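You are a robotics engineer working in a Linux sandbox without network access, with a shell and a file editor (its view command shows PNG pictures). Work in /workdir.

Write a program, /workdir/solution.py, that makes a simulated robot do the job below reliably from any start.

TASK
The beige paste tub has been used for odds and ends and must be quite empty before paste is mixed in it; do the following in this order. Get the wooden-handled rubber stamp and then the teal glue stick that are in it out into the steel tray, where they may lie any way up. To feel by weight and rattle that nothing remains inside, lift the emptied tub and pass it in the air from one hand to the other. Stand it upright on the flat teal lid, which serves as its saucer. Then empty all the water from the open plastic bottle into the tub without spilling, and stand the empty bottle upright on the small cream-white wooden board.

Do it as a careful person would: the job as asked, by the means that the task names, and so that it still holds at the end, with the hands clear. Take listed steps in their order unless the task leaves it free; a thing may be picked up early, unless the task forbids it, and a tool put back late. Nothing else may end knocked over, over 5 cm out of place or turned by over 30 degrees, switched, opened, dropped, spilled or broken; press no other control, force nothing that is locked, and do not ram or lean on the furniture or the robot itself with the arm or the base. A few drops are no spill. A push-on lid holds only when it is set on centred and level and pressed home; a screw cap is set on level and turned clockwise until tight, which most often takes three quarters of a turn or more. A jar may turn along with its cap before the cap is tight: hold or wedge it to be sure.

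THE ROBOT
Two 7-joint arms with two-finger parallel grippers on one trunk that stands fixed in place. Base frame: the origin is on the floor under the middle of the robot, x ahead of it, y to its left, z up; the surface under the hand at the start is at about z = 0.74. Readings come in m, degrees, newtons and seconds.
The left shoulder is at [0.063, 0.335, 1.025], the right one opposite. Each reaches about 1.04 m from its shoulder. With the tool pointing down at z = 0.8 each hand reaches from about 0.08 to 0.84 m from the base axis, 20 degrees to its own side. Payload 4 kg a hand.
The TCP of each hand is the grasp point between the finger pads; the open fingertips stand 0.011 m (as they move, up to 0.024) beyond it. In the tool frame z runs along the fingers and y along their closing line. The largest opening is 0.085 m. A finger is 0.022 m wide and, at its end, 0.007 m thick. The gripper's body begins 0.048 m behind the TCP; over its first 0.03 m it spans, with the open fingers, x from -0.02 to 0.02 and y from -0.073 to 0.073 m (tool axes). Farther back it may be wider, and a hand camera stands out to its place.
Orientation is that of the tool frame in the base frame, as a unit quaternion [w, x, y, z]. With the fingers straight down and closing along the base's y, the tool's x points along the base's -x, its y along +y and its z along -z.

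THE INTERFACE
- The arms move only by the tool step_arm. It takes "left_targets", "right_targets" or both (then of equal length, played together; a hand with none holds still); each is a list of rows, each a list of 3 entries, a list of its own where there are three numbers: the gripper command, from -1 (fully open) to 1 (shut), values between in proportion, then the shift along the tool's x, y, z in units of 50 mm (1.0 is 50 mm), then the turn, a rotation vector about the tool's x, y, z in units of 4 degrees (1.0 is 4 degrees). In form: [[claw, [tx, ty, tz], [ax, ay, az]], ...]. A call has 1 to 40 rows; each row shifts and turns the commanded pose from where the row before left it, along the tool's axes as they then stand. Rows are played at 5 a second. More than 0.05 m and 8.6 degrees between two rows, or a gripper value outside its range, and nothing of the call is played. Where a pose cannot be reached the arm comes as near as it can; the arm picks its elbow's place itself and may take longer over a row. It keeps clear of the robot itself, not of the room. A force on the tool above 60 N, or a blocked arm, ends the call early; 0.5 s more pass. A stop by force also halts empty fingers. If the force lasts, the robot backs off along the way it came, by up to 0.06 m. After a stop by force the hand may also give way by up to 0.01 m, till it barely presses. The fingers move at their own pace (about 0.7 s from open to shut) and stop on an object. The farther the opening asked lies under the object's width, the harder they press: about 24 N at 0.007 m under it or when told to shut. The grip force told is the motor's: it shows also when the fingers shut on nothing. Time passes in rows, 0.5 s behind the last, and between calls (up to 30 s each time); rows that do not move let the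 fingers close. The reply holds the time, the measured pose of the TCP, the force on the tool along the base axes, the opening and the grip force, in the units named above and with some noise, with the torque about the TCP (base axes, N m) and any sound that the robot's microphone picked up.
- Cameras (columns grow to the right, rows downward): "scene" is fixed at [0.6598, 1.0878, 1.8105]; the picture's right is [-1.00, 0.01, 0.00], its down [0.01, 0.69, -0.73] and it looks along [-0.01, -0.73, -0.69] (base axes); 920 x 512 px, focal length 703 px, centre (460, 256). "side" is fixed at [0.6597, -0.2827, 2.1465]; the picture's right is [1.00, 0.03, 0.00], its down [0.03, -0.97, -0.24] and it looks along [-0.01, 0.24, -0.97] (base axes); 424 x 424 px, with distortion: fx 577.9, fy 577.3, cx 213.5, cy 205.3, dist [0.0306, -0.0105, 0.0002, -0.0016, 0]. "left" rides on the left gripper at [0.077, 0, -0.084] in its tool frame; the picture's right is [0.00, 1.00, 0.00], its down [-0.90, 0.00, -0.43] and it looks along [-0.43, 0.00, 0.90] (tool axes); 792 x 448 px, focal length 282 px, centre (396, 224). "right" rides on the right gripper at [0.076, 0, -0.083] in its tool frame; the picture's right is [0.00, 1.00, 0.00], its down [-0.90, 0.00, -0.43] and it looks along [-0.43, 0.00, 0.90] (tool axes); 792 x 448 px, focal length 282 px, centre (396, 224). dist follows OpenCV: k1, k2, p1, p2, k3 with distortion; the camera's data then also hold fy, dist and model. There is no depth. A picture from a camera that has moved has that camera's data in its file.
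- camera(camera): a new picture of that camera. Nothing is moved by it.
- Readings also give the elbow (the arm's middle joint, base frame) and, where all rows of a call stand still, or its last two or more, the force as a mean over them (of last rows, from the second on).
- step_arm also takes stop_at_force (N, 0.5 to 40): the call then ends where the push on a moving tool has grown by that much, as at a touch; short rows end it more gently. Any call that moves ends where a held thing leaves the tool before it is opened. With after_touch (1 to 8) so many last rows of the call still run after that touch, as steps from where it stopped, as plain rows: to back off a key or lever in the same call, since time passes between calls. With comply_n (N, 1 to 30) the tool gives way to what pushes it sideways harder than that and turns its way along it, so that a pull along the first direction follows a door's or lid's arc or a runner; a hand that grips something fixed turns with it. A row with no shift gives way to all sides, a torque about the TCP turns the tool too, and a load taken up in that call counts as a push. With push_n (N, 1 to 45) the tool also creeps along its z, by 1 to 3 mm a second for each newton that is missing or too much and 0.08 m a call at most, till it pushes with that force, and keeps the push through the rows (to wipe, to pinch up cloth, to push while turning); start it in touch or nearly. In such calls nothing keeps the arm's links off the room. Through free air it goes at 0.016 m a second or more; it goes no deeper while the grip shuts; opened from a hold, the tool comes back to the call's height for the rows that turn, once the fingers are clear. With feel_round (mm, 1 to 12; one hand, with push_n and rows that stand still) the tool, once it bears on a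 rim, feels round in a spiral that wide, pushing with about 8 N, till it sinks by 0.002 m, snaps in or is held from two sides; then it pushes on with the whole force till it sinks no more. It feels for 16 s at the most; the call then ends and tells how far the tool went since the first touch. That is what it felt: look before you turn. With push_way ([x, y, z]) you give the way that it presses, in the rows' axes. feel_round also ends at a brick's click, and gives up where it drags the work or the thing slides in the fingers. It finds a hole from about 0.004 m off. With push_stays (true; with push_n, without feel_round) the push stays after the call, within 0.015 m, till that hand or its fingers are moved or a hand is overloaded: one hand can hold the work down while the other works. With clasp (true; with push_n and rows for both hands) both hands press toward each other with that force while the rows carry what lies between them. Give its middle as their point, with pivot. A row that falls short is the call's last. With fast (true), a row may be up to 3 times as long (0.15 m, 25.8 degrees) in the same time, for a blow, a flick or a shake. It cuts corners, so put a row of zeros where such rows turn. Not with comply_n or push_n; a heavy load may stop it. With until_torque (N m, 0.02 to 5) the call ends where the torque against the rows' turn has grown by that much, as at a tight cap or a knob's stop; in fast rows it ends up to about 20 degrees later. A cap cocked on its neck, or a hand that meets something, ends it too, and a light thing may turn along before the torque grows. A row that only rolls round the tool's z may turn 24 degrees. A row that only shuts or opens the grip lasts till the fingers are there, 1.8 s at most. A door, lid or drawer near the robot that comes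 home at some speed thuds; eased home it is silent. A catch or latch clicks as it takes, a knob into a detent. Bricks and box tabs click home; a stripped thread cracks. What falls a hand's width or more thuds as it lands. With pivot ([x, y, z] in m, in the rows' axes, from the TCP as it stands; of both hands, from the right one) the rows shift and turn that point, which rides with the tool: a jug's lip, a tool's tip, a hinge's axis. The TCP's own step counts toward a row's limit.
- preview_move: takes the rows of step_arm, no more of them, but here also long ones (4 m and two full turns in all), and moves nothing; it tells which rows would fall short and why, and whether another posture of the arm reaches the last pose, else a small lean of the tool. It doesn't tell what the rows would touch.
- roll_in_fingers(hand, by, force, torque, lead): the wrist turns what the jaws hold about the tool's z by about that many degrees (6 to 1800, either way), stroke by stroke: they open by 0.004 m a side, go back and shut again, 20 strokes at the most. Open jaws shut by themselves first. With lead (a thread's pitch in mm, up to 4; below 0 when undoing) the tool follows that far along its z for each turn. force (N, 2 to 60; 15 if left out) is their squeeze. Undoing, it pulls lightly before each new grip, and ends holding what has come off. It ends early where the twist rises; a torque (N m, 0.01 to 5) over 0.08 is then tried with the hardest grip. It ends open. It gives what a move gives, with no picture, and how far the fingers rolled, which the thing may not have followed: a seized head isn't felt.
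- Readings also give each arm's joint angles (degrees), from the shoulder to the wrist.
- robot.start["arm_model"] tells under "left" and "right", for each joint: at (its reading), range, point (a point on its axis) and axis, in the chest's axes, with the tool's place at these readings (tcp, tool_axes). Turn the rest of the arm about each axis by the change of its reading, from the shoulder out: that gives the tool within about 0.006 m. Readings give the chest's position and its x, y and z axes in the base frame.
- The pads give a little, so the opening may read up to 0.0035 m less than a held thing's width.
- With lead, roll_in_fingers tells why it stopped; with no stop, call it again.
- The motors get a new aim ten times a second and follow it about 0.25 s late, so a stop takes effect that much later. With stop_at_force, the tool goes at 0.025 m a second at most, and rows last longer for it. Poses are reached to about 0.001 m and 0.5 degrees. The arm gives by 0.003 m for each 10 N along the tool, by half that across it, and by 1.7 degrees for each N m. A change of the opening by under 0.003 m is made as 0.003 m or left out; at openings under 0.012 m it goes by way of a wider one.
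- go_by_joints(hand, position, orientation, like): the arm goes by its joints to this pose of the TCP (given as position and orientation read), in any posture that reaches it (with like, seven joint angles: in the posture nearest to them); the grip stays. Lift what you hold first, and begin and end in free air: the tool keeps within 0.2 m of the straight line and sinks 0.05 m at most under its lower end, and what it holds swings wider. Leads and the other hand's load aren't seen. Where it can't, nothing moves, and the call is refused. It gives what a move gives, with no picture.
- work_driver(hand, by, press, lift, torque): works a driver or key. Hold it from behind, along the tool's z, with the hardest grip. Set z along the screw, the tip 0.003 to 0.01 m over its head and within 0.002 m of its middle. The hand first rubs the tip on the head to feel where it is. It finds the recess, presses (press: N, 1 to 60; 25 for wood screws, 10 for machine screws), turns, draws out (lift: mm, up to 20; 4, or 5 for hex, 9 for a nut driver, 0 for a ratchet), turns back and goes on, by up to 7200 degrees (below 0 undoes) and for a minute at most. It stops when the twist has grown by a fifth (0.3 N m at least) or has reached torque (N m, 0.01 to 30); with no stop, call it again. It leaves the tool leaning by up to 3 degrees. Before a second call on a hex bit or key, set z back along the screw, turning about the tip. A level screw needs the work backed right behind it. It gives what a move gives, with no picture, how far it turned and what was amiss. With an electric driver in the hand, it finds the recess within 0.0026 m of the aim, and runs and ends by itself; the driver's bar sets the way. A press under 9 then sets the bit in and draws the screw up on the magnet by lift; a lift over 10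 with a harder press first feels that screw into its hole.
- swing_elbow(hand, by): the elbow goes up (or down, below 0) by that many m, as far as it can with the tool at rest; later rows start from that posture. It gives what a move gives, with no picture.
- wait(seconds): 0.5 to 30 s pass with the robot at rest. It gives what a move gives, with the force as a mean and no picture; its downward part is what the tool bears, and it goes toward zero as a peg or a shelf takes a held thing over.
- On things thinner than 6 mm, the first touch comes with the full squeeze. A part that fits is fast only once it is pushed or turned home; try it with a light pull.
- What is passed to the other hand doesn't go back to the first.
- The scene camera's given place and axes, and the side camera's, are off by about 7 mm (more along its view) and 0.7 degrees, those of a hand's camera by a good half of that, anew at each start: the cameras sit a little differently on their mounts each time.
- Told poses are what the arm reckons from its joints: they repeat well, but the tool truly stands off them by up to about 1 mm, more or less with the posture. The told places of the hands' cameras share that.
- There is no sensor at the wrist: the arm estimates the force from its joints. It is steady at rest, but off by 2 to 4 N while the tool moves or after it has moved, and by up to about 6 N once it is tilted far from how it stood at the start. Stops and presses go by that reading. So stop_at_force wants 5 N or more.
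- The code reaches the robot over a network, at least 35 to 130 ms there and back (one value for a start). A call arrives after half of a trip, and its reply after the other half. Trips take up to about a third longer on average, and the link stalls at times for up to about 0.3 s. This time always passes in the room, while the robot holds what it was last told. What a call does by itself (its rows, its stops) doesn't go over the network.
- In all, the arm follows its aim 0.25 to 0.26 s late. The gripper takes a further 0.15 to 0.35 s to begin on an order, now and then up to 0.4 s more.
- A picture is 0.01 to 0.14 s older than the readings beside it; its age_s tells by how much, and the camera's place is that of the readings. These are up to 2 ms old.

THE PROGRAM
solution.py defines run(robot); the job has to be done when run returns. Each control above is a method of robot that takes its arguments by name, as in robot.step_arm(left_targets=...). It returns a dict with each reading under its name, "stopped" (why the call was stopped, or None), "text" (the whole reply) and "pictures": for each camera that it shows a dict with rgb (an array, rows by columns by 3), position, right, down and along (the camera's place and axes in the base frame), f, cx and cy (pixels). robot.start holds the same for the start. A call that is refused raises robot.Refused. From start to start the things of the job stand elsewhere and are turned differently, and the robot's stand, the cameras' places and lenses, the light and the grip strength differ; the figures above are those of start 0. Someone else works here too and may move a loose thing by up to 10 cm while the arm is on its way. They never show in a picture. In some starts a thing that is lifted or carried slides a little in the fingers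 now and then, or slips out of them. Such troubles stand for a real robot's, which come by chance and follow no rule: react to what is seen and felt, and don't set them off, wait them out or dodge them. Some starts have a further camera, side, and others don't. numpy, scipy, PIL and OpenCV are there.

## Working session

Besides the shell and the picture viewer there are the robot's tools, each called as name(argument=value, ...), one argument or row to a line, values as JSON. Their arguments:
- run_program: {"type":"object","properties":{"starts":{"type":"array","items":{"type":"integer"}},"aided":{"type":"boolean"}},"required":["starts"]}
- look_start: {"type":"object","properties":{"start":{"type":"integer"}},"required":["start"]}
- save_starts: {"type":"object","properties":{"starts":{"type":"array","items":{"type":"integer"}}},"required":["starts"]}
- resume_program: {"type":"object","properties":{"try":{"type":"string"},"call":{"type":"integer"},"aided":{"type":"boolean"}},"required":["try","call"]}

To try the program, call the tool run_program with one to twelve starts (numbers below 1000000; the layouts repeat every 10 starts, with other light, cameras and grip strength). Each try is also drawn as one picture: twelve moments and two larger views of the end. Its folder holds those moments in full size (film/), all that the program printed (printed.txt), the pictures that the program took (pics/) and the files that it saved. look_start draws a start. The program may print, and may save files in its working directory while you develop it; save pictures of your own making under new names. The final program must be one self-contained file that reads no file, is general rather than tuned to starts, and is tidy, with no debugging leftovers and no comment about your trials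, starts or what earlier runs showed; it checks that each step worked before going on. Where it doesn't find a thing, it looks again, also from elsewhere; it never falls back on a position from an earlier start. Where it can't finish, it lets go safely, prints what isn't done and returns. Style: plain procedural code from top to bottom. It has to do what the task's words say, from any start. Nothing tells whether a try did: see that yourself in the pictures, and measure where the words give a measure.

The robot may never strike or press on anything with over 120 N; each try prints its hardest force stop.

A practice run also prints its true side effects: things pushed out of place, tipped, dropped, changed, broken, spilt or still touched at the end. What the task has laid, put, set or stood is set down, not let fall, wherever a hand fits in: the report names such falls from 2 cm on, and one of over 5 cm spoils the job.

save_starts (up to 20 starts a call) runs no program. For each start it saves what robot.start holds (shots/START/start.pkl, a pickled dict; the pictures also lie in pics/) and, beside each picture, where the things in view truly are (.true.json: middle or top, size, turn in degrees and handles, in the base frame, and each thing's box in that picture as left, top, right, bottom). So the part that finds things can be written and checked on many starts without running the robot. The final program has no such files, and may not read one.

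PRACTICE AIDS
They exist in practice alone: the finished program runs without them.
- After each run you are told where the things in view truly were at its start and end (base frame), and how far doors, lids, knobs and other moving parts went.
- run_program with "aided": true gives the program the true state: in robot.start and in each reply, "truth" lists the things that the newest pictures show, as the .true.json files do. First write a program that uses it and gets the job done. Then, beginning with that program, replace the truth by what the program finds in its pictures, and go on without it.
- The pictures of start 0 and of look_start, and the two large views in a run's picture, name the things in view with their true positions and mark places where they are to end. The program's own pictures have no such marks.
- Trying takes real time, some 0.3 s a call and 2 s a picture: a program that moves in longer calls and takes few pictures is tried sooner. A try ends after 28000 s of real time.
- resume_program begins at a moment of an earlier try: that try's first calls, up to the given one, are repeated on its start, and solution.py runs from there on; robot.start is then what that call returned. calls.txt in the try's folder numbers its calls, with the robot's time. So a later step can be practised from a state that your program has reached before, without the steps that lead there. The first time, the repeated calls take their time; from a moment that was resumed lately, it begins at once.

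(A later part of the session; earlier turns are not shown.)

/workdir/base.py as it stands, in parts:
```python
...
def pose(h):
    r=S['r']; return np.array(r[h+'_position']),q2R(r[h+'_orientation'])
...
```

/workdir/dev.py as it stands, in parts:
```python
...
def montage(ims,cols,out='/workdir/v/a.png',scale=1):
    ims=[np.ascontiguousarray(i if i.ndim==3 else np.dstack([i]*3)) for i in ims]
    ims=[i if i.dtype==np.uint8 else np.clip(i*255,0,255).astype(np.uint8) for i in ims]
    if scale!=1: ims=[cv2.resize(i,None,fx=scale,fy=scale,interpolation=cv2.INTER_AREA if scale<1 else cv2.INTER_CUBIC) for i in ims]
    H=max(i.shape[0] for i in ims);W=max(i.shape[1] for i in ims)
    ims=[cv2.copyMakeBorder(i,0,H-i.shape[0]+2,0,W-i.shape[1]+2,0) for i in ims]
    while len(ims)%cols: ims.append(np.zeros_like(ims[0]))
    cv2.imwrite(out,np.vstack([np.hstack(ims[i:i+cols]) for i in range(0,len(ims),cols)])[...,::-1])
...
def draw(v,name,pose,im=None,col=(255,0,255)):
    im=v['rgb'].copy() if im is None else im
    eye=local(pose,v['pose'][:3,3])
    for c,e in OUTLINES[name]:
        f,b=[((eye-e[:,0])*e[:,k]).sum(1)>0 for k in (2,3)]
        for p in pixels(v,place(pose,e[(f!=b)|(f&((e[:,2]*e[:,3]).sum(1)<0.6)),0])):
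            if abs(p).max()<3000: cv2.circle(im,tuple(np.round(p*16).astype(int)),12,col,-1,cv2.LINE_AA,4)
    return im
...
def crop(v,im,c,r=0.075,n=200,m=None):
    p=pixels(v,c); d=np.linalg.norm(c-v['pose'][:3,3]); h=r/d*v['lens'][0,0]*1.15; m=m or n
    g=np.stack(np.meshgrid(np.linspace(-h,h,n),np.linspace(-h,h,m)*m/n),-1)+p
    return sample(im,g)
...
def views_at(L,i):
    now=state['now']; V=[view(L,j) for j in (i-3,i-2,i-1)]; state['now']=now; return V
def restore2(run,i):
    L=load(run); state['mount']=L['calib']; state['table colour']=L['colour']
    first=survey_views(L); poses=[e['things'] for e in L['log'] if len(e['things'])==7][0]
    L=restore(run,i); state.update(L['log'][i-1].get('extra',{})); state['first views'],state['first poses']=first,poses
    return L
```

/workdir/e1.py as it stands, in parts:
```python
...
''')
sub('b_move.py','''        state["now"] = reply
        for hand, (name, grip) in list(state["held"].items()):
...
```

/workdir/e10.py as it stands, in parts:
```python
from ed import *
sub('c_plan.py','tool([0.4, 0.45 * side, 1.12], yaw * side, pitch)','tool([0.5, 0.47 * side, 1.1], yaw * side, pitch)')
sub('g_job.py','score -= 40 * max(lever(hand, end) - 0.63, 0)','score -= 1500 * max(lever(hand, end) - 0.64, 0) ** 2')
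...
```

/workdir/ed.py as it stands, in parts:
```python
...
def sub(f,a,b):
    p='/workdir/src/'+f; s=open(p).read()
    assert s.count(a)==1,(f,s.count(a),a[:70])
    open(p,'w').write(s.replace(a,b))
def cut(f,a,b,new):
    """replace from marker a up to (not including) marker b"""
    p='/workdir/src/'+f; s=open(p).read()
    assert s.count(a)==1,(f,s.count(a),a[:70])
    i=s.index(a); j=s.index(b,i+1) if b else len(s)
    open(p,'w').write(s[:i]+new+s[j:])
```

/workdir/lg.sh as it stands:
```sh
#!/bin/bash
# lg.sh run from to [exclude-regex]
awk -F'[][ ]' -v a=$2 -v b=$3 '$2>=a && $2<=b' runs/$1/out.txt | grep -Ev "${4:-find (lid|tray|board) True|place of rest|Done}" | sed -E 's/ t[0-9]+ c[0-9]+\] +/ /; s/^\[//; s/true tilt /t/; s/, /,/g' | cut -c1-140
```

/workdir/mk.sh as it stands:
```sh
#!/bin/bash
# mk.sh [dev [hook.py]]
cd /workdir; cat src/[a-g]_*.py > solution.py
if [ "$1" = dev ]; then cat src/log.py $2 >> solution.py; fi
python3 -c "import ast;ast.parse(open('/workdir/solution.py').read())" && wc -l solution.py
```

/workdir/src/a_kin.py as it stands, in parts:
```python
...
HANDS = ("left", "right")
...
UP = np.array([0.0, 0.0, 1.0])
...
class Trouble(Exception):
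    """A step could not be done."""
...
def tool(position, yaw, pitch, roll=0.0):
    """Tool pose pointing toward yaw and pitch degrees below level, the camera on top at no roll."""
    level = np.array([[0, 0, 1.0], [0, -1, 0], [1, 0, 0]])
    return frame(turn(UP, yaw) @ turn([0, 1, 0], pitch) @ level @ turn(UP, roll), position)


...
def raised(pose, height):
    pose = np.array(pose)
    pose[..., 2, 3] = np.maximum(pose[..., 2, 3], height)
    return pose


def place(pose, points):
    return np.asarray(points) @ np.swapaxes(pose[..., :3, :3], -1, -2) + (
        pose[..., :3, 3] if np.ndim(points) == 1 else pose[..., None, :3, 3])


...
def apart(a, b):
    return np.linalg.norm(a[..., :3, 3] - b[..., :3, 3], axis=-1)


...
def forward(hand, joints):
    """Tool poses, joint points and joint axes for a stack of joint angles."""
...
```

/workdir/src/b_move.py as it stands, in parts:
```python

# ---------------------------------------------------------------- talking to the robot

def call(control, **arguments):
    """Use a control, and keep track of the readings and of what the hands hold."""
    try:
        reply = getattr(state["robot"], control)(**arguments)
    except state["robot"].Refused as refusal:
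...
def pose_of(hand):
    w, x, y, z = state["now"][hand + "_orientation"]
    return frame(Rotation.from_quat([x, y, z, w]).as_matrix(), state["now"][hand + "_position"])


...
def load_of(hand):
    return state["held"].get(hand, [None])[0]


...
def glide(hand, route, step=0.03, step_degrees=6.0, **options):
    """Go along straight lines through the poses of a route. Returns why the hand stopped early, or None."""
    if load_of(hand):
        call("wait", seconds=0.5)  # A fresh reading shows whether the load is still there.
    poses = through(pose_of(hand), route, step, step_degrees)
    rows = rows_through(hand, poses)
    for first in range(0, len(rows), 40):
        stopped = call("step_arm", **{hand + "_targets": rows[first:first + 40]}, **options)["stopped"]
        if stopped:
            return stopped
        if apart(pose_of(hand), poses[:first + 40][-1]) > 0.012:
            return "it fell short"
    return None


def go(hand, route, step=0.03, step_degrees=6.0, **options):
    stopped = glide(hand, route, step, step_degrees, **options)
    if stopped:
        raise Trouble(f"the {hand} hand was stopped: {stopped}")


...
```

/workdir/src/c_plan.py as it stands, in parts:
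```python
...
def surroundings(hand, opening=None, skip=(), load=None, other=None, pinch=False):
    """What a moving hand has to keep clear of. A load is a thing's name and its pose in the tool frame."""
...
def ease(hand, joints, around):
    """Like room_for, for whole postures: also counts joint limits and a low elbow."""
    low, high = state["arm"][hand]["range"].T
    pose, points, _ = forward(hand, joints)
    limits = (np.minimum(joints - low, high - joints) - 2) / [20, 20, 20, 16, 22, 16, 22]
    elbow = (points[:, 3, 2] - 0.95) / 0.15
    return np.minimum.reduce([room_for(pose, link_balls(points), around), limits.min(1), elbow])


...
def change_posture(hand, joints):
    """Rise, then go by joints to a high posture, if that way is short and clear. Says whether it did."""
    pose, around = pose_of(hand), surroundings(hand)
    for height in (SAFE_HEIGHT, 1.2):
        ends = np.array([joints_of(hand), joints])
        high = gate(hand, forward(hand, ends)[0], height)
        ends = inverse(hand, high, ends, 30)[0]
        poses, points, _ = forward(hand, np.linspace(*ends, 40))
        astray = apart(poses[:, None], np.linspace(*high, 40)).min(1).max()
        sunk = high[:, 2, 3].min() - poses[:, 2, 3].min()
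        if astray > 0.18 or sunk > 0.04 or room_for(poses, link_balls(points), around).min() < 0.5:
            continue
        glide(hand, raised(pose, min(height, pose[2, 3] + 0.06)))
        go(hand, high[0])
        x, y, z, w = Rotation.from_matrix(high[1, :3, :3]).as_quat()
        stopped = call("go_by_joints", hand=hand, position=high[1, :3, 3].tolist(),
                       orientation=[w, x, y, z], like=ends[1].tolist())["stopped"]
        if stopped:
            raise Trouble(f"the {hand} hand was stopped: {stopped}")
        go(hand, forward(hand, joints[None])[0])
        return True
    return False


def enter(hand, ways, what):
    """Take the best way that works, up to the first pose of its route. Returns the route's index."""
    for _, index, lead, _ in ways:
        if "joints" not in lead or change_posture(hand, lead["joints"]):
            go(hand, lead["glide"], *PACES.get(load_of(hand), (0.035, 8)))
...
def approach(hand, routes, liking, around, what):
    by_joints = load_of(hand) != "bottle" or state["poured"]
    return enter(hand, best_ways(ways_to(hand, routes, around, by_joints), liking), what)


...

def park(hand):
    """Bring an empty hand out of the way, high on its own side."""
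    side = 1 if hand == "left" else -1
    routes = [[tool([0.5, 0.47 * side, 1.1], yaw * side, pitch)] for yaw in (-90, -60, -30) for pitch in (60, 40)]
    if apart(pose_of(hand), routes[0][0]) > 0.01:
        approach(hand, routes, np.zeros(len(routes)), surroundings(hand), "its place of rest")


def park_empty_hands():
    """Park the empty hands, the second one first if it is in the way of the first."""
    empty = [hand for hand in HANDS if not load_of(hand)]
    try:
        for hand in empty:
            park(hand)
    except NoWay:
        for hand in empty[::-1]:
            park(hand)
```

```bash
cd /workdir; cat ed.py; cat > e13.py <<'E'
from ed import *
sub('b_move.py','''            return "it fell short"
''','''            return FELL_SHORT
''') if 'FELL_SHORT' not in open('src/b_move.py').read() else None
sub('b_move.py','''# ---------------------------------------------------------------- talking to the robot

''','''# ---------------------------------------------------------------- talking to the robot

FELL_SHORT = "it fell short"


''')
sub('b_move.py','''    if stopped:
        raise Trouble(f"the {hand} hand was stopped: {stopped}")

''','''    if stopped:
        raise (NoWay if stopped == FELL_SHORT else Trouble)(f"the {hand} hand was stopped: {stopped}")


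def go_by_joints(hand, pose, **options):
    x, y, z, w = Rotation.from_matrix(pose[:3, :3]).as_quat()
    reply = call("go_by_joints", hand=hand, position=pose[:3, 3].tolist(), orientation=[w, x, y, z], **options)
    if reply["stopped"]:
        raise Trouble(f"the {hand} hand was stopped: {reply['stopped']}")

''')
cut('c_plan.py','''        x, y, z, w = Rotation.from_matrix(high[1''','''        go(hand, forward(hand, joints[None])[0])''','''        go_by_joints(hand, high[1], like=ends[1].tolist())
''')
sub('c_plan.py','''also counts joint limits and a low elbow."""''','''also counts joint limits, and an elbow that is low or behind the mast."""''')
sub('c_plan.py','''    elbow = (points[:, 3, 2] - 0.95) / 0.15
''','''    x, y, z = points[:, 3].T
    elbow = np.minimum((z - 0.95) / 0.15, (np.hypot(x + 0.05, y) - 0.15) / 0.1)
''')
cut('c_plan.py','''def park(hand):''','''    try:
        for hand in empty:''','''def places_of_rest(hand):
    side = 1 if hand == "left" else -1
    return np.array([tool([0.5, 0.47 * side, 1.1], yaw * side, pitch) for yaw in (-30, -60, -90) for pitch in (60, 40)])


def park(hand):
    """Bring an empty hand out of the way, high on its own side."""
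    poses = places_of_rest(hand)
    if apart(pose_of(hand), poses[0]) > 0.01:
        approach(hand, poses[:, None], np.zeros(len(poses)), surroundings(hand), "its place of rest")


def park_empty_hands():
    """Park the empty hands. One that finds no way tries again after the other, and at last goes by its joints."""
    empty = [hand for hand in HANDS if not load_of(hand)]
@@''')
s=open('src/c_plan.py').read(); i=s.index('@@')
s=s[:i]+'''    for attempt, hand in itertools.product(range(2), empty):
        try:
            park(hand)
        except NoWay:
            if attempt:
                glide(hand, raised(pose_of(hand), 1.15))
                go_by_joints(hand, places_of_rest(hand)[0])
'''
open('src/c_plan.py','w').write(s)
E
python3 e13.py; sed -n '/^def change_posture/,$p' src/c_plan.py
```

```text
import sys
def sub(f,a,b):
    p='/workdir/src/'+f; s=open(p).read()
    assert s.count(a)==1,(f,s.count(a),a[:70])
    open(p,'w').write(s.replace(a,b))
def cut(f,a,b,new):
    """replace from marker a up to (not including) marker b"""
    p='/workdir/src/'+f; s=open(p).read()
    assert s.count(a)==1,(f,s.count(a),a[:70])
    i=s.index(a); j=s.index(b,i+1) if b else len(s)
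    open(p,'w').write(s[:i]+new+s[j:])
def change_posture(hand, joints):
    """Rise, then go by joints to a high posture, if that way is short and clear. Says whether it did."""
    pose, around = pose_of(hand), surroundings(hand)
    for height in (SAFE_HEIGHT, 1.2):
        ends = np.array([joints_of(hand), joints])
        high = gate(hand, forward(hand, ends)[0], height)
        ends = inverse(hand, high, ends, 30)[0]
        poses, points, _ = forward(hand, np.linspace(*ends, 40))
        astray = apart(poses[:, None], np.linspace(*high, 40)).min(1).max()
        sunk = high[:, 2, 3].min() - poses[:, 2, 3].min()
        if astray > 0.18 or sunk > 0.04 or room_for(poses, link_balls(points), around).min() < 0.5:
            continue
        glide(hand, raised(pose, min(height, pose[2, 3] + 0.06)))
        go(hand, high[0])
        go_by_joints(hand, high[1], like=ends[1].tolist())
        go(hand, forward(hand, joints[None])[0])
        return True
    return False


def enter(hand, ways, what):
    """Take the best way that works, up to the first pose of its route. Returns the route's index."""
    for _, index, lead, _ in ways:
        if "joints" not in lead or change_posture(hand, lead["joints"]):
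            go(hand, lead["glide"], *PACES.get(load_of(hand), (0.035, 8)))
            return index
    raise NoWay(f"the {hand} hand finds no way to {what}")


def approach(hand, routes, liking, around, what):
    by_joints = load_of(hand) != "bottle" or state["poured"]
    return enter(hand, best_ways(ways_to(hand, routes, around, by_joints), liking), what)


def withdraw(hand):
    """Back an empty hand away from whatever is near it."""
    pose, around = pose_of(hand), surroundings(hand)
    routes = [[shifted(pose, 0.01 * UP * first), shifted(backed(pose, back), 0.01 * UP * then)]
              for back, first, then in ((0.08, 0, 0), (0.08, 2, 2), (0, 0, 8))]
    room = [room_for_hand(through(pose, route, 0.005, 5), around).mean() for route in routes]
    glide(hand, routes[np.argmax(room)], 0.015)


def places_of_rest(hand):
    side = 1 if hand == "left" else -1
    return np.array([tool([0.5, 0.47 * side, 1.1], yaw * side, pitch) for yaw in (-30, -60, -90) for pitch in (60, 40)])


def park(hand):
    """Bring an empty hand out of the way, high on its own side."""
    poses = places_of_rest(hand)
    if apart(pose_of(hand), poses[0]) > 0.01:
        approach(hand, poses[:, None], np.zeros(len(poses)), surroundings(hand), "its place of rest")


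def park_empty_hands():
    """Park the empty hands. One that finds no way tries again after the other, and at last goes by its joints."""
    empty = [hand for hand in HANDS if not load_of(hand)]
    for attempt, hand in itertools.product(range(2), empty):
        try:
            park(hand)
        except NoWay:
            if attempt:
                glide(hand, raised(pose_of(hand), 1.15))
                go_by_joints(hand, places_of_rest(hand)[0])
```

```bash
cd /workdir; ./mk.sh dev; cat sm.sh; cat summ.py; df -h . | tail -1
```

```text
1777 solution.py
#!/bin/bash
python3 summ.py "$@" | sed -E 's/[0-9]+:touch -?[0-4]\.[0-9]\/2;? ?//g' | cut -c1-460
for p in "$@"; do grep -H "enter .* the bottle" runs/$p*/out.txt | sed -E 's/runs.([0-9]+)_start([0-9]+).* (left|right) the bottle .* (s[-0-9.]+) (.) .*(dq[0-9]+)/\2 \3 \4 \6/' | tr '\n' ';'; done
import sys,re,glob,numpy as np
for d in sorted(sum([glob.glob('runs/'+a+'*') for a in sys.argv[1:]],[])):
    T=open(d+'/out.txt').read().split('\n'); o=[]; q={}
    for l in T:
        m=re.search(r'\[(\d+) .*(find|hold) (\w+) ',l)
        if m:
            k=m[2][0]+m[3][:3]; qq=re.findall(r'(?:q|->)(\d\.\d\d)',l)
            if 'False' in l: o.append(f'{m[1]}:MISS {m[3]}'); continue
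            if qq: q[k]=min(q.get(k,1),float(qq[-1]))
            e=re.search(r'(\d+)d ERR \[(.*)\] true tilt (\w+)',l)
            if e:
                v=eval(e[2]); dt=abs(int(e[1])-int(e[3])) if e[3]!='None' else 0
                if np.abs(v).max()>5 or (m[2]=='hold' and dt>4): o.append(f'{m[1]}:{k} err{list(v)} tilt{e[1]}/{e[3]}')
            b=re.search(r'by (\d+)mm (\d+)d',l)
            if b and (int(b[1])>8 or int(b[2])>5): o.append(f'{m[1]}:{k} slid {b[1]}mm {b[2]}d')
        m=re.search(r'\[(\d+) .*touch \w+ (\S+)mm calls (\d+)',l)
        if m and (abs(float(m[2]))>5.5 or m[3]!='1'): o.append(f'{m[1]}:touch {m[2]}/{m[3]}')
        m=re.search(r'\[(\d+) .*enter \w+ (.*) n\d+ k\d+ s(\S+) (\w) ',l)
        if m and (m[4]=='J' or (float(m[3])<0.5)): o.append(f'{m[1]}:{m[2]} s{m[3]} {m[4]}')
        if 'Trying' in l or 'STOP' in l or 'SOUND' in l or 'Not done' in l or 'REFUS' in l: o.append(l.split(' ')[0][1:]+':'+l.split('] ',1)[1][:90])
    hand=re.findall(r'take (\w)\w+ (\w)',''.join(T))
    print(d[5:],' '.join(a+b for a,b in hand),'|',' '.join(f'{k}{v:.2f}'[:4]+f'{v:.2f}'[1:] for k,v in q.items() if v<0.5),'|','; '.join(o))
/dev/vda        252G   14G   68G  17% /
```

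run_program(
  starts=[67,152,154,157,158,159],
)

```text
start 67: the program ran to its end; ended at 376 s after 205 calls; force stops 0; side effects: none; picture: runs/027_start67/film.png
truly, at the start (base frame, m): rubber stamp middle [0.694, -0.063, 0.791], turned -142.0 degrees; steel tray top [0.536, 0.218, 0.744], turned -166.0 degrees; glue stick middle [0.654, -0.095, 0.808], turned -139.0 degrees; paste tub middle [0.682, -0.071, 0.778], turned -140.0 degrees; tub lid middle [0.402, -0.011, 0.746], turned 27.0 degrees; water bottle middle [0.769, -0.273, 0.846], turned 76.0 degrees; primed board middle [0.962, 0.236, 0.744], turned -152.0 degrees; steel tray middle [0.536, 0.218, 0.753], turned -166.0 degrees; pot sharpener middle [0.603, 0.232, 0.76], turned -135.0 degrees; ruler middle [0.681, 0.28, 0.764], turned -112.0 degrees
truly, at the end (base frame, m): rubber stamp middle [0.469, 0.198, 0.783], turned -98.0 degrees; steel tray top [0.536, 0.218, 0.744], turned -166.0 degrees; glue stick middle [0.522, 0.232, 0.792], turned -94.0 degrees; paste tub middle [0.4, -0.012, 0.791], turned -124.0 degrees; tub lid middle [0.402, -0.011, 0.746], turned 27.0 degrees; water bottle middle [0.96, 0.239, 0.854], turned 86.0 degrees; primed board middle [0.962, 0.236, 0.744], turned -152.0 degrees; sponge middle [0.481, -0.452, 0.756]; paper ball middle [0.453, -0.551, 0.755]; paper ball middle [0.579, -0.367, 0.757]; practice sheet middle [0.664, -0.494, 0.74], its own corners [[0.686, -0.368, 0.74], [0.538, -0.516, 0.74], [0.642, -0.621, 0.74], [0.791, -0.472, 0.74]], 100% lying open; sharpener crank middle [0.514, -0.759, 0.801], turned to 0.0 degrees (shut 0.0, open 360.0); shavings drawer middle [0.556, -0.71, 0.763], slid to 0.0 (shut 0.0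, open 0.046); ruler middle [0.681, 0.28, 0.764], turned -112.0 degrees; pot sharpener middle [0.603, 0.232, 0.76], turned -135.0 degrees; steel tray middle [0.536, 0.218, 0.753], turned -166.0 degrees
truly, parts that move: sharpener crank turns from 0 (shut) to 360 (open) degrees: 0 at the start, 0 to 0 on the way, 0 at the end; shavings drawer slides from 0 (shut) to 46 (open) mm: 0 at the start, 0 to 0 on the way, 0 at the end

start 152: the program ran to its end; ended at 411 s after 208 calls; force stops 0; side effects: none; picture: runs/027_start152/film.png
truly, at the start (base frame, m): rubber stamp middle [0.694, -0.063, 0.791], turned -142.0 degrees; steel tray top [0.536, 0.218, 0.744], turned -166.0 degrees; glue stick middle [0.654, -0.095, 0.808], turned -139.0 degrees; paste tub middle [0.682, -0.071, 0.778], turned -140.0 degrees; tub lid middle [0.501, -0.102, 0.746], turned 33.0 degrees; water bottle middle [0.677, -0.263, 0.846], turned 96.0 degrees; primed board middle [0.952, 0.233, 0.744], turned -142.0 degrees; steel tray middle [0.536, 0.218, 0.753], turned -166.0 degrees; pot sharpener middle [0.603, 0.231, 0.76], turned -135.0 degrees
truly, at the end (base frame, m): rubber stamp middle [0.476, 0.202, 0.783], turned -99.0 degrees; steel tray top [0.536, 0.218, 0.744], turned -166.0 degrees; glue stick middle [0.533, 0.232, 0.792], turned -95.0 degrees; paste tub middle [0.501, -0.104, 0.791], turned -117.0 degrees; tub lid middle [0.501, -0.102, 0.746], turned 33.0 degrees; water bottle middle [0.951, 0.231, 0.854], turned 147.0 degrees; primed board middle [0.952, 0.233, 0.744], turned -142.0 degrees; sponge middle [0.481, -0.453, 0.756]; paper ball middle [0.453, -0.551, 0.755]; paper ball middle [0.579, -0.367, 0.757]; practice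 sheet middle [0.664, -0.494, 0.74], its own corners [[0.686, -0.368, 0.74], [0.537, -0.516, 0.74], [0.642, -0.621, 0.74], [0.791, -0.472, 0.74]], 100% lying open; sharpener crank middle [0.514, -0.759, 0.801], turned to 0.0 degrees (shut 0.0, open 360.0); shavings drawer middle [0.556, -0.71, 0.763], slid to 0.0 (shut 0.0, open 0.046); ruler middle [0.681, 0.28, 0.764], turned -112.0 degrees; pot sharpener middle [0.603, 0.231, 0.76], turned -135.0 degrees; steel tray middle [0.536, 0.218, 0.753], turned -166.0 degrees
truly, parts that move: shavings drawer slides from 0 (shut) to 46 (open) mm: 0 at the start, 0 to 0 on the way, 0 at the end; sharpener crank turns from 0 (shut) to 360 (open) degrees: 0 at the start, 0 to 0 on the way, 0 at the end

start 154: the program ran to its end; ended at 365 s after 201 calls; force stops 0; side effects: none; picture: runs/027_start154/film.png
truly, at the start (base frame, m): rubber stamp middle [0.659, -0.098, 0.791], turned -142.0 degrees; steel tray top [0.501, 0.183, 0.744], turned -166.0 degrees; glue stick middle [0.619, -0.13, 0.808], turned -139.0 degrees; paste tub middle [0.647, -0.106, 0.778], turned -140.0 degrees; tub lid middle [0.523, -0.201, 0.746], turned 93.0 degrees; water bottle middle [0.874, -0.365, 0.846], turned 101.0 degrees; primed board middle [0.919, 0.12, 0.744], turned 92.0 degrees; steel tray middle [0.501, 0.183, 0.753], turned -166.0 degrees; pot sharpener middle [0.568, 0.196, 0.76], turned -135.0 degrees; ruler middle [0.646, 0.244, 0.764], turned -112.0 degrees
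truly, at the end (base frame, m): rubber stamp middle [0.46, 0.168, 0.783], turned -98.0 degrees; steel tray top [0.501, 0.183, 0.744], turned -166.0 degrees; glue stick middle [0.515, 0.208, 0.792], turned -94.0 degrees; paste tub middle [0.523, -0.204, 0.791], turned -118.0 degrees; tub lid middle [0.523, -0.202, 0.746], turned 93.0 degrees; water bottle middle [0.919, 0.122, 0.855], turned 95.0 degrees; primed board middle [0.919, 0.12, 0.744], turned 92.0 degrees; sponge middle [0.446, -0.488, 0.756]; paper ball middle [0.544, -0.402, 0.757]; paper ball middle [0.418, -0.587, 0.755]; practice sheet middle [0.629, -0.53, 0.74], its own corners [[0.651, -0.403, 0.74], [0.502, -0.551, 0.74], [0.607, -0.656, 0.74], [0.755, -0.508, 0.74]], 100% lying open; ruler middle [0.646, 0.244, 0.764], turned -112.0 degrees; shavings drawer middle [0.521, -0.745, 0.763], slid to 0.0 (shut 0.0, open 0.046); sharpener crank middle [0.479, -0.794, 0.801], turned to 0.0 degrees (shut 0.0, open 360.0); pot sharpener middle [0.568, 0.196, 0.76], turned -135.0 degrees; lid middle [0.771, -0.389, 0.746], turned -135.0 degrees
truly, parts that move: shavings drawer slides from 0 (shut) to 46 (open) mm: 0 at the start, 0 to 0 on the way, 0 at the end; sharpener crank turns from 0 (shut) to 360 (open) degrees: 0 at the start, 0 to 0 on the way, 0 at the end

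start 157: the program ran to its end; ended at 416 s after 221 calls; force stops 0; side effects: none; picture: runs/027_start157/film.png
truly, at the start (base frame, m): rubber stamp middle [0.694, -0.063, 0.791], turned -142.0 degrees; steel tray top [0.536, 0.218, 0.744], turned -166.0 degrees; glue stick middle [0.654, -0.095, 0.808], turned -139.0 degrees; paste tub middle [0.682, -0.071, 0.778], turned -140.0 degrees; tub lid middle [0.402, -0.011, 0.746], turned 27.0 degrees; water bottle middle [0.769, -0.273, 0.846], turned 76.0 degrees; primed board middle [0.962, 0.236, 0.744], turned -152.0 degrees; steel tray middle [0.536, 0.218, 0.753], turned -166.0 degrees; pot sharpener middle [0.603, 0.232, 0.76], turned -135.0 degrees; paper ball middle [0.579, -0.367, 0.757]; sponge middle [0.481, -0.452, 0.756]; ruler middle [0.681, 0.28, 0.764], turned -112.0 degrees
truly, at the end (base frame, m): rubber stamp middle [0.481, 0.204, 0.783], turned -98.0 degrees; steel tray top [0.536, 0.218, 0.744], turned -166.0 degrees; glue stick middle [0.539, 0.239, 0.792], turned -110.0 degrees; paste tub middle [0.402, -0.012, 0.791], turned -95.0 degrees; tub lid middle [0.402, -0.011, 0.746], turned 27.0 degrees; water bottle middle [0.961, 0.24, 0.854], turned 79.0 degrees; primed board middle [0.962, 0.236, 0.744], turned -152.0 degrees; sponge middle [0.481, -0.452, 0.756]; paper ball middle [0.453, -0.551, 0.755]; paper ball middle [0.579, -0.367, 0.757]; practice sheet middle [0.664, -0.494, 0.74], its own corners [[0.686, -0.368, 0.74], [0.538, -0.516, 0.74], [0.642, -0.621, 0.74], [0.791, -0.472, 0.74]], 100% lying open; sharpener crank middle [0.514, -0.759, 0.801], turned to 0.0 degrees (shut 0.0, open 360.0); shavings drawer middle [0.556, -0.71, 0.763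], slid to 0.0 (shut 0.0, open 0.046); ruler middle [0.681, 0.28, 0.764], turned -112.0 degrees; pot sharpener middle [0.603, 0.232, 0.76], turned -135.0 degrees; steel tray middle [0.536, 0.218, 0.753], turned -166.0 degrees
truly, parts that move: sharpener crank turns from 0 (shut) to 360 (open) degrees: 0 at the start, 0 to 0 on the way, 0 at the end; shavings drawer slides from 0 (shut) to 46 (open) mm: 0 at the start, 0 to 0 on the way, 0 at the end
85 STOPPED stopped in row 7 (right hand): the held thing left the tool; the commanded pose is now the measured one
85 Trying again, as the tub has slipped out of the right hand.

start 158: the program ran to its end; ended at 575 s after 318 calls; force stops 0; side effects: none; picture: runs/027_start158/film.png
truly, at the start (base frame, m): rubber stamp middle [0.659, -0.098, 0.791], turned -142.0 degrees; steel tray top [0.501, 0.183, 0.744], turned -166.0 degrees; glue stick middle [0.619, -0.13, 0.808], turned -139.0 degrees; paste tub middle [0.647, -0.106, 0.778], turned -140.0 degrees; tub lid middle [0.491, -0.171, 0.746], turned 80.0 degrees; water bottle middle [0.722, -0.306, 0.846], turned -38.0 degrees; primed board middle [0.808, 0.098, 0.744], turned 54.0 degrees; steel tray middle [0.501, 0.183, 0.753], turned -166.0 degrees; pot sharpener middle [0.568, 0.196, 0.76], turned -135.0 degrees; ruler middle [0.646, 0.244, 0.764], turned -112.0 degrees
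truly, at the end (base frame, m): rubber stamp middle [0.431, 0.161, 0.783], turned -100.0 degrees; steel tray top [0.501, 0.183, 0.744], turned -166.0 degrees; glue stick middle [0.499, 0.184, 0.792], turned -50.0 degrees; paste tub middle [0.491, -0.168, 0.791], turned -26.0 degrees; tub lid middle [0.491, -0.171, 0.746], turned 80.0 degrees; water bottle middle [0.811, 0.101, 0.855], turned 122.0 degrees; primed board middle [0.807, 0.098, 0.744], turned 54.0 degrees; sponge middle [0.446, -0.488, 0.756]; paper ball middle [0.544, -0.402, 0.757]; paper ball middle [0.418, -0.587, 0.755]; practice sheet middle [0.629, -0.53, 0.74], its own corners [[0.651, -0.403, 0.74], [0.502, -0.551, 0.74], [0.607, -0.656, 0.74], [0.755, -0.508, 0.74]], 100% lying open; ruler middle [0.646, 0.244, 0.764], turned -112.0 degrees; shavings drawer middle [0.521, -0.745, 0.763], slid to 0.0 (shut 0.0, open 0.046); pot sharpener middle [0.568, 0.196, 0.76], turned -135.0 degrees
truly, parts that move: shavings drawer slides from 0 (shut) to 46 (open) mm: 0 at the start, 0 to 0 on the way, 0 at the end; sharpener crank turns from 0 (shut) to 360 (open) degrees: 0 at the start, 0 to 0 on the way, 0 at the end
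199 Trying again, as the bottle does not stand true on the board.
211 Trying again, as the right hand finds no way to the board.
220 STOPPED stopped in row 21 (right hand): the arm was blocked; the commanded pose is now the measured one
220 Trying again, as the right hand was stopped: stopped in row 21 (right hand): the arm was blocked; the commanded pose is now the measured one.
230 Trying again, as the right hand finds no way to the board.
239 Trying again, as the right hand was stopped: it fell short.
241 Trying again, as the right hand was stopped: it fell short.

start 159: the program ran to its end; ended at 401 s after 201 calls; force stops 0; side effects: none; picture: runs/027_start159/film.png
truly, at the start (base frame, m): rubber stamp middle [0.694, -0.063, 0.791], turned -142.0 degrees; steel tray top [0.536, 0.218, 0.744], turned -166.0 degrees; glue stick middle [0.654, -0.095, 0.808], turned -139.0 degrees; paste tub middle [0.682, -0.071, 0.778], turned -140.0 degrees; tub lid middle [0.379, 0.007, 0.746], turned -20.0 degrees; water bottle middle [0.709, -0.26, 0.846], turned 22.0 degrees; primed board middle [0.989, 0.265, 0.744], turned -130.0 degrees; steel tray middle [0.536, 0.218, 0.753], turned -166.0 degrees; pot sharpener middle [0.603, 0.232, 0.76], turned -135.0 degrees
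truly, at the end (base frame, m): rubber stamp middle [0.469, 0.195, 0.783], turned -98.0 degrees; steel tray top [0.536, 0.218, 0.744], turned -166.0 degrees; glue stick middle [0.535, 0.218, 0.792], turned -110.0 degrees; paste tub middle [0.38, 0.004, 0.791], turned -103.0 degrees; tub lid middle [0.379, 0.007, 0.746], turned -20.0 degrees; water bottle middle [0.989, 0.267, 0.854], turned 18.0 degrees; primed board middle [0.989, 0.265, 0.744], turned -130.0 degrees; sponge middle [0.481, -0.452, 0.756]; paper ball middle [0.453, -0.551, 0.755]; paper ball middle [0.579, -0.367, 0.757]; practice sheet middle [0.664, -0.494, 0.74], its own corners [[0.686, -0.368, 0.74], [0.538, -0.516, 0.74], [0.642, -0.621, 0.74], [0.791, -0.472, 0.74]], 100% lying open; shavings drawer middle [0.556, -0.71, 0.763], slid to 0.0 (shut 0.0, open 0.046); ruler middle [0.681, 0.28, 0.764], turned -112.0 degrees; pot sharpener middle [0.603, 0.232, 0.76], turned -135.0 degrees; steel tray middle [0.536, 0.218, 0.753], turned -166.0 degrees
truly, parts that move: shavings drawer slides from 0 (shut) to 46 (open) mm: 0 at the start, 0 to 0 on the way, 0 at the end
```

```bash
cd /workdir; ./sm.sh 027; echo; ./lg.sh 027_start157 76 125 "Done|find (lid|tray|board) True"; echo; ./lg.sh 027_start158 160 320 "Done|find (lid|tray|board|stamp|glue) True"
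```

```text
027_start152 rs rg rt lt lb | ftra.43 hbot.45 | 145:a view s1.14 J; 205:MISS bottle; 208:its place of rest s0.77 J
027_start154 rs rg rt lt rb | fbot.49 hbot.49 | 
027_start157 rs rg rt rt lt lb | fbot.37 hbot.44 | 85:STOPPED stopped in row 7 (right hand): the held thing left the tool; the commanded pose is; 85:Trying again, as the tub has slipped out of the right hand.; 144:the bottle s2.07 J; 160:the tub s0.49 4; 
027_start158 rs rg rt lt rb rb | fbot.44 fsta.49 hbot.25 | 117:touch 5.9/6; 188:hbot slid 18mm 15d; 195:hbot slid 48mm 63d; 199:Trying again, as the bottle does not stand true on the board.; 211:Trying again, as the right hand finds no way to the board.; 220:STOPPED stopped in row 21 (right hand): the arm was blocked; the commanded pose is now the; 220:Trying again, as the right hand was stopped: stopped in row 21 (right hand): the arm was b; 226:hbot slid
027_start159 rs rg rt lt lb | hbot.37 | 
027_start67 rs rg rt lt lb | fbot.34 hbot.44 | 145:a view s2.07 J; 
152 left s2.97 dq21;154 right s2.99 dq16;157 left s2.07 dq156;158 right s2.98 dq14;158 right s1.98 dq13;159 left s2.96 dq20;67 left s2.41 dq27;
77 find tub True [0.682,-0.07,0.74] 0d q0.81
79 take right tub 0.0063 [1.2,1.1,0.0]
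85 STOPPED stopped in row 7 (right hand): the held thing left the tool; the commanded pose is now the measured one
85 enter FAILED right the other hand 351
85 Trying again,as the tub has slipped out of the right hand.
88 enter right its place of rest n40 k0 s0.95 1 [0.5,-0.47,1.1] y30 p60 dq0
91 find tub True [0.652,-0.055,0.74] 0d q0.80
91 find bottle True [0.769,-0.273,0.74] 0d q0.52
91 find glue True [0.54,0.237,0.823] 0d q0.68
91 find stamp True [0.482,0.204,0.806] 0d q0.57
93 enter right the tub n407 k3 s0.99 1 [0.6,-0.06,0.92] y80 p60 dq12
96 find tub True [0.651,-0.052,0.74] 0d q0.79
98 take right tub 0.0063 [2.1,1.2,0.8]
104 enter right the other hand n335 k13 s1.50 1 [0.5,-0.01,0.95] y95 p59 dq0
107 hold tub [0.546,0.003,0.873] 1d q0.44->0.78 by 6mm 1d
109 enter left the tub n337 k167 s0.98 1 [0.57,0.08,1.01] y-62 p49 dq11
112 hold tub [0.547,0.004,0.872] 1d q0.85->0.85 by 0mm 0d
114 take left tub 0.006 [-3.1,0.1,-0.4]
117 enter right its place of rest n44 k0 s0.99 1 [0.5,-0.47,1.1] y31 p60 dq1
119 enter left the lid n81 k11 s0.99 1 [0.45,0.01,0.91] y-78 p50 dq12
120 enter right a view n375 k63 s2.01 1 [0.33,-0.08,1.0] y44 p65 dq3
123 hold tub [0.406,-0.012,0.835] 2d q0.29->0.71 by 5mm 2d

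161 hold bottle [0.269,-0.162,0.827] 75d q0.62->0.62 by 0mm 0d
166 hold bottle [0.275,-0.127,0.894] 100d q0.67->0.67 by 0mm 0d
171 hold bottle [0.386,-0.064,1.002] 134d q0.53->0.53 by 0mm 0d
177 enter left its place of rest n44 k2 s0.99 1 [0.5,0.47,1.1] y-60 p60 dq1
179 enter right the board n275 k10 s0.98 1 [0.81,0.1,0.94] y69 p20 dq6
180 enter left a view n313 k34 s2.10 1 [0.73,0.24,1.04] y-60 p45 dq1
183 hold bottle [0.811,0.103,0.827] 1d q0.57->0.62 by 1mm 1d
188 hold bottle [0.824,0.13,0.755] 15d q0.09->0.42 by 18mm 15d
192 touch right -1.1mm calls 2
195 hold bottle [0.756,-0.024,0.807] 63d q0.26->0.38 by 48mm 63d
199 Trying again,as the bottle does not stand true on the board.
204 enter left a view n303 k37 s2.27 1 [0.66,0.25,0.92] y-45 p25 dq5
207 hold bottle [0.754,-0.025,0.837] 63d q0.31->0.31 by 1mm 0d
208 enter left its place of rest n44 k1 s0.98 1 [0.5,0.47,1.1] y-30 p40 dq2
211 find tub True [0.491,-0.167,0.753] 0d q0.83
211 enter FAILED right the board 0
211 Trying again,as the right hand finds no way to the board.
214 enter left a view n299 k37 s2.28 1 [0.66,0.25,0.92] y-45 p25 dq2
217 hold bottle [0.754,-0.024,0.837] 63d q0.30->0.30 by 0mm 0d
218 enter left its place of rest n44 k1 s0.99 1 [0.5,0.47,1.1] y-30 p40 dq1
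218 enter FAILED right put its load back 0
220 STOPPED stopped in row 21 (right hand): the arm was blocked; the commanded pose is now the measured one
220 Trying again,as the right hand was stopped: stopped in row 21 (right hand): the arm was blocked; the commanded pose is now the measured 
223 enter left a view n321 k37 s2.26 1 [0.61,0.12,0.94] y-45 p25 dq1
226 hold bottle [0.769,-0.001,0.843] 18d q0.24->0.25 by 69mm 18d
227 enter left its place of rest n44 k1 s0.98 1 [0.5,0.47,1.1] y-30 p40 dq1
230 find tub True [0.491,-0.167,0.753] 0d q0.81
230 enter FAILED right the board 0
230 Trying again,as the right hand finds no way to the board.
233 enter left a view n319 k37 s2.26 1 [0.61,0.12,0.94] y-45 p25 dq1
236 hold bottle [0.768,-0.001,0.843] 18d q0.25->0.26 by 0mm 0d
237 enter left its place of rest n44 k1 s0.98 1 [0.5,0.47,1.1] y-30 p40 dq0
237 enter FAILED right put its load back 0
239 Trying again,as the right hand was stopped: it fell short.
241 Trying again,as the right hand was stopped: it fell short.
244 enter left a view n309 k37 s2.27 1 [0.62,0.15,0.91] y-45 p25 dq1
247 hold bottle [0.792,0.072,0.868] 67d q0.13->0.26 by 17mm 67d
248 enter left its place of rest n44 k1 s0.98 1 [0.5,0.47,1.1] y-30 p40 dq1
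257 enter right put its load back n68 k11 s0.38 J [0.72,-0.3,0.9] y55 p58 dq7
265 touch right 29.2mm calls 6
268 enter right its place of rest n44 k2 s0.99 1 [0.5,-0.47,1.1] y60 p60 dq0
271 find tub True [0.491,-0.167,0.753] 0d q0.84
271 find bottle True [0.62,-0.294,0.772] 90d q0.44
273 enter right the bottle n12 k12 s1.98 1 [0.7,-0.21,0.87] y-134 p80 dq13
276 find bottle True [0.619,-0.293,0.773] 90d q0.67
280 find bottle True [0.619,-0.293,0.773] 90d q0.68
282 take right bottle 0.0589 [1.0,0.4,0.3]
288 enter right the board n296 k10 s0.96 1 [0.81,0.1,0.94] y16 p10 dq8
293 enter left a view n273 k29 s1.99 J [0.75,0.3,0.98] y-75 p24 dq1
296 hold bottle [0.807,0.1,0.829] 1d q0.52->0.65 by 2mm 1d
301 hold bottle [0.81,0.099,0.767] 0d q0.61->0.61 by 0mm 0d
305 touch right 1.5mm calls 2
308 hold bottle [0.808,0.1,0.749] 0d q0.60->0.60 by 0mm 0d
313 find bottle True [0.812,0.1,0.748] 0d q0.58
314 enter left its place of rest n44 k2 s0.99 1 [0.5,0.47,1.1] y-59 p60 dq1
315 enter right its place of rest n42 k2 s0.95 1 [0.5,-0.47,1.1] y60 p60 dq3
318 find tub True [0.492,-0.167,0.753] 0d q0.85
318 find bottle True [0.813,0.104,0.748] 0d q0.48
```

View /workdir/runs/027_start158/film.png

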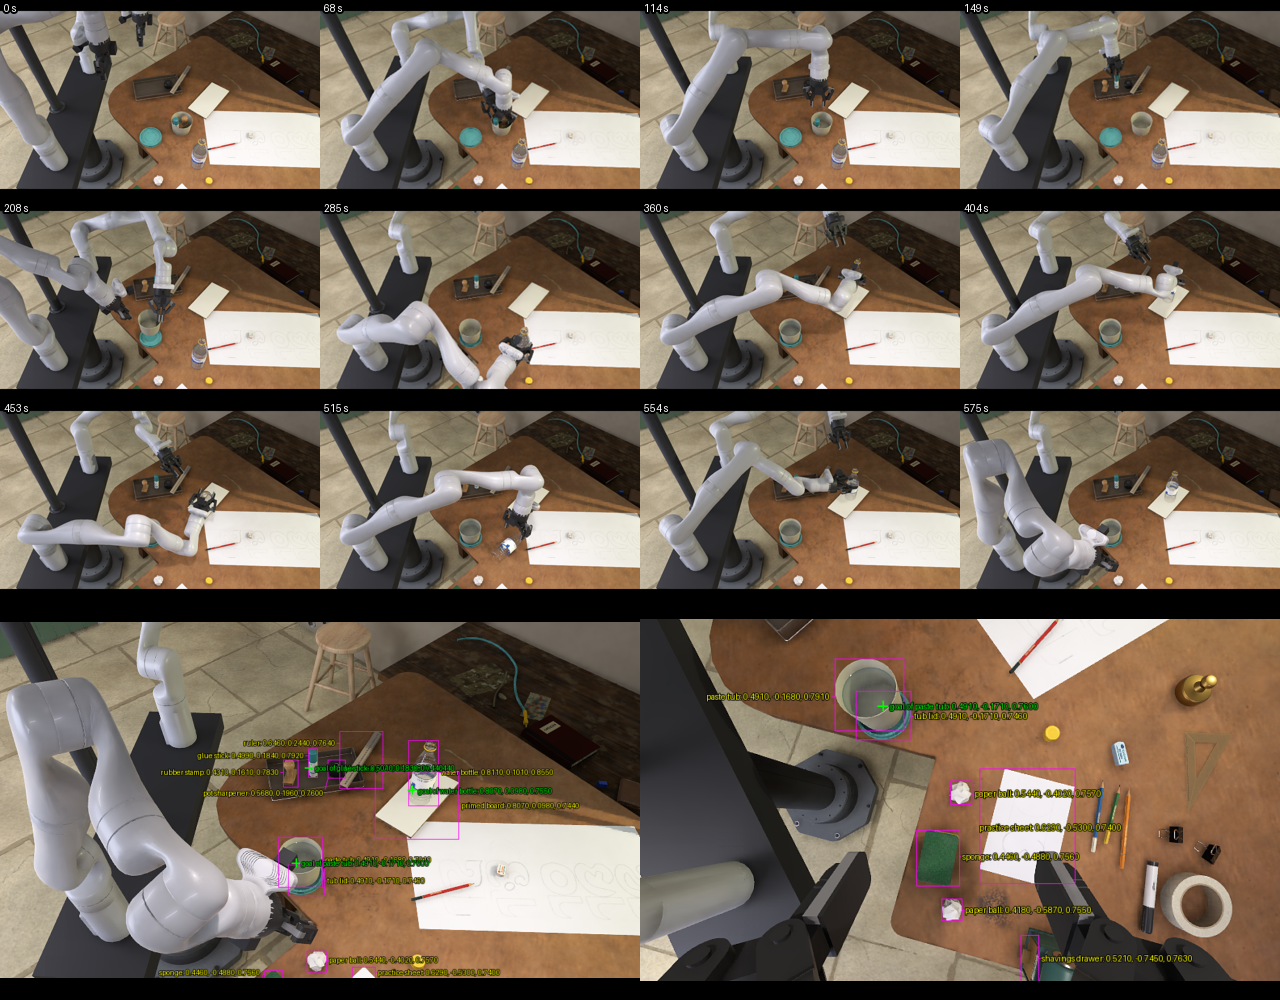

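```bash
cd /workdir; cat w3.py; python3 w3.py 027_start158 right 178 200; cat > y4.py <<'E'
from dev import *
run=sys.argv[1]; name=sys.argv[2]; ims=[]
for k in map(int,sys.argv[3:]):
    L=restore2(run,k); V=views_at(L,k); p=L['log'][k]['things'][name]
    for v in V:
        ims.append(crop(v,draw(v,name,p),place(p,UP*(0.1 if name=='bottle' else 0.04)),0.15,330))
montage(ims,3)
E
python3 y4.py 027_start158 bottle 183 188 195
```

```text
from dev import *
L=load(sys.argv[1]); hand=sys.argv[2]; a,b=map(int,sys.argv[3:5]); name=sys.argv[5] if len(sys.argv)>5 else 'bottle'
for i in range(a-1,min(b,len(L['log']))):
    e=L['log'][i]; n=e['now']; state['now']=n; p=pose_of(hand)
    T=[(t['centre'],t.get('tilt')) for t in e['truth'] or [] if t['name']==NAMES[name] and 'centre' in t]
    print(i+1,e['control'],*e['args'].values(),round(n['t'],1),np.round(n[hand+'_position'],3),f"y{bearing(p[:3,2]):.0f} p{90-angle_between(p[:3,2],-UP):.0f}",n[hand+'_gripper_width'],n[hand+'_grasp_force'],n[hand+'_wrist_force'],*T)
178 wait 0.5 349.3 [ 0.44  -0.177  0.96 ] y105 p20 0.0601 26.9 [0.5, 2.2, 0.2]
179 step_arm 26 355.1 [0.81  0.102 0.942] y69 p20 0.0601 25.5 [-0.6, 2.8, 0.4]
180 step_arm 10 360.1 [0.81  0.102 0.942] y69 p20 0.0601 26.3 [0.5, 1.2, 0.0]
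181 camera left 360.1 [0.81  0.102 0.942] y69 p20 0.0601 26.3 [0.5, 1.2, 0.0]
182 camera right 360.1 [0.81  0.102 0.942] y69 p20 0.0601 26.3 [0.5, 1.2, 0.0]
183 camera scene 360.1 [0.81  0.102 0.942] y69 p20 0.0601 26.3 [0.5, 1.2, 0.0]
184 wait 0.5 362.6 [0.81  0.101 0.942] y69 p20 0.0601 26.1 [0.4, 1.2, 0.1]
185 step_arm 5 364.8 [0.81  0.101 0.882] y69 p21 0.0585 27.6 [0.1, 1.6, 1.3]
186 camera left 364.8 [0.81  0.101 0.882] y69 p21 0.0585 27.6 [0.1, 1.6, 1.3]
187 camera right 364.8 [0.81  0.101 0.882] y69 p21 0.0585 27.6 [0.1, 1.6, 1.3]
188 camera scene 364.8 [0.81  0.101 0.882] y69 p21 0.0585 27.6 [0.1, 1.6, 1.3]
189 wait 0.5 367.2 [0.81  0.101 0.882] y69 p21 0.0585 27.8 [0.2, 1.5, 1.1]
190 step_arm 6 369.1 [0.809 0.102 0.893] y69 p36 0.0585 27.4 [-1.2, 1.5, 0.9]
191 wait 0.5 370.2 [0.809 0.103 0.893] y69 p37 0.0585 27.5 [-1.8, 1.8, 1.1]
192 step_arm 15 5 373.2 [0.809 0.104 0.878] y69 p36 0.0585 27.7 [0.5, 1.3, 1.7]
193 camera left 373.2 [0.809 0.104 0.878] y69 p36 0.0585 27.7 [0.5, 1.3, 1.7]
194 camera right 373.2 [0.809 0.104 0.878] y69 p36 0.0585 27.7 [0.5, 1.3, 1.7]
195 camera scene 373.2 [0.809 0.104 0.878] y69 p36 0.0585 27.7 [0.5, 1.3, 1.7]
196 wait 0.5 375.5 [0.809 0.104 0.878] y69 p36 0.0585 27.6 [0.5, 1.2, 1.2]
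197 step_arm 4 376.9 [0.809 0.104 0.888] y69 p36 0.0585 26.8 [0.3, 2.0, -0.2]
198 wait 0.5 378.2 [0.809 0.104 0.888] y69 p36 0.0585 26.6 [0.2, 2.0, -0.2]
199 step_arm 2 379.2 [0.809 0.103 0.908] y69 p36 0.0585 27.4 [1.1, 1.8, -2.6]
200 step_arm 1 380.1 [0.808 0.103 0.907] y69 p36 0.0585 27.9 [1.1, 1.6, -2.7]
```

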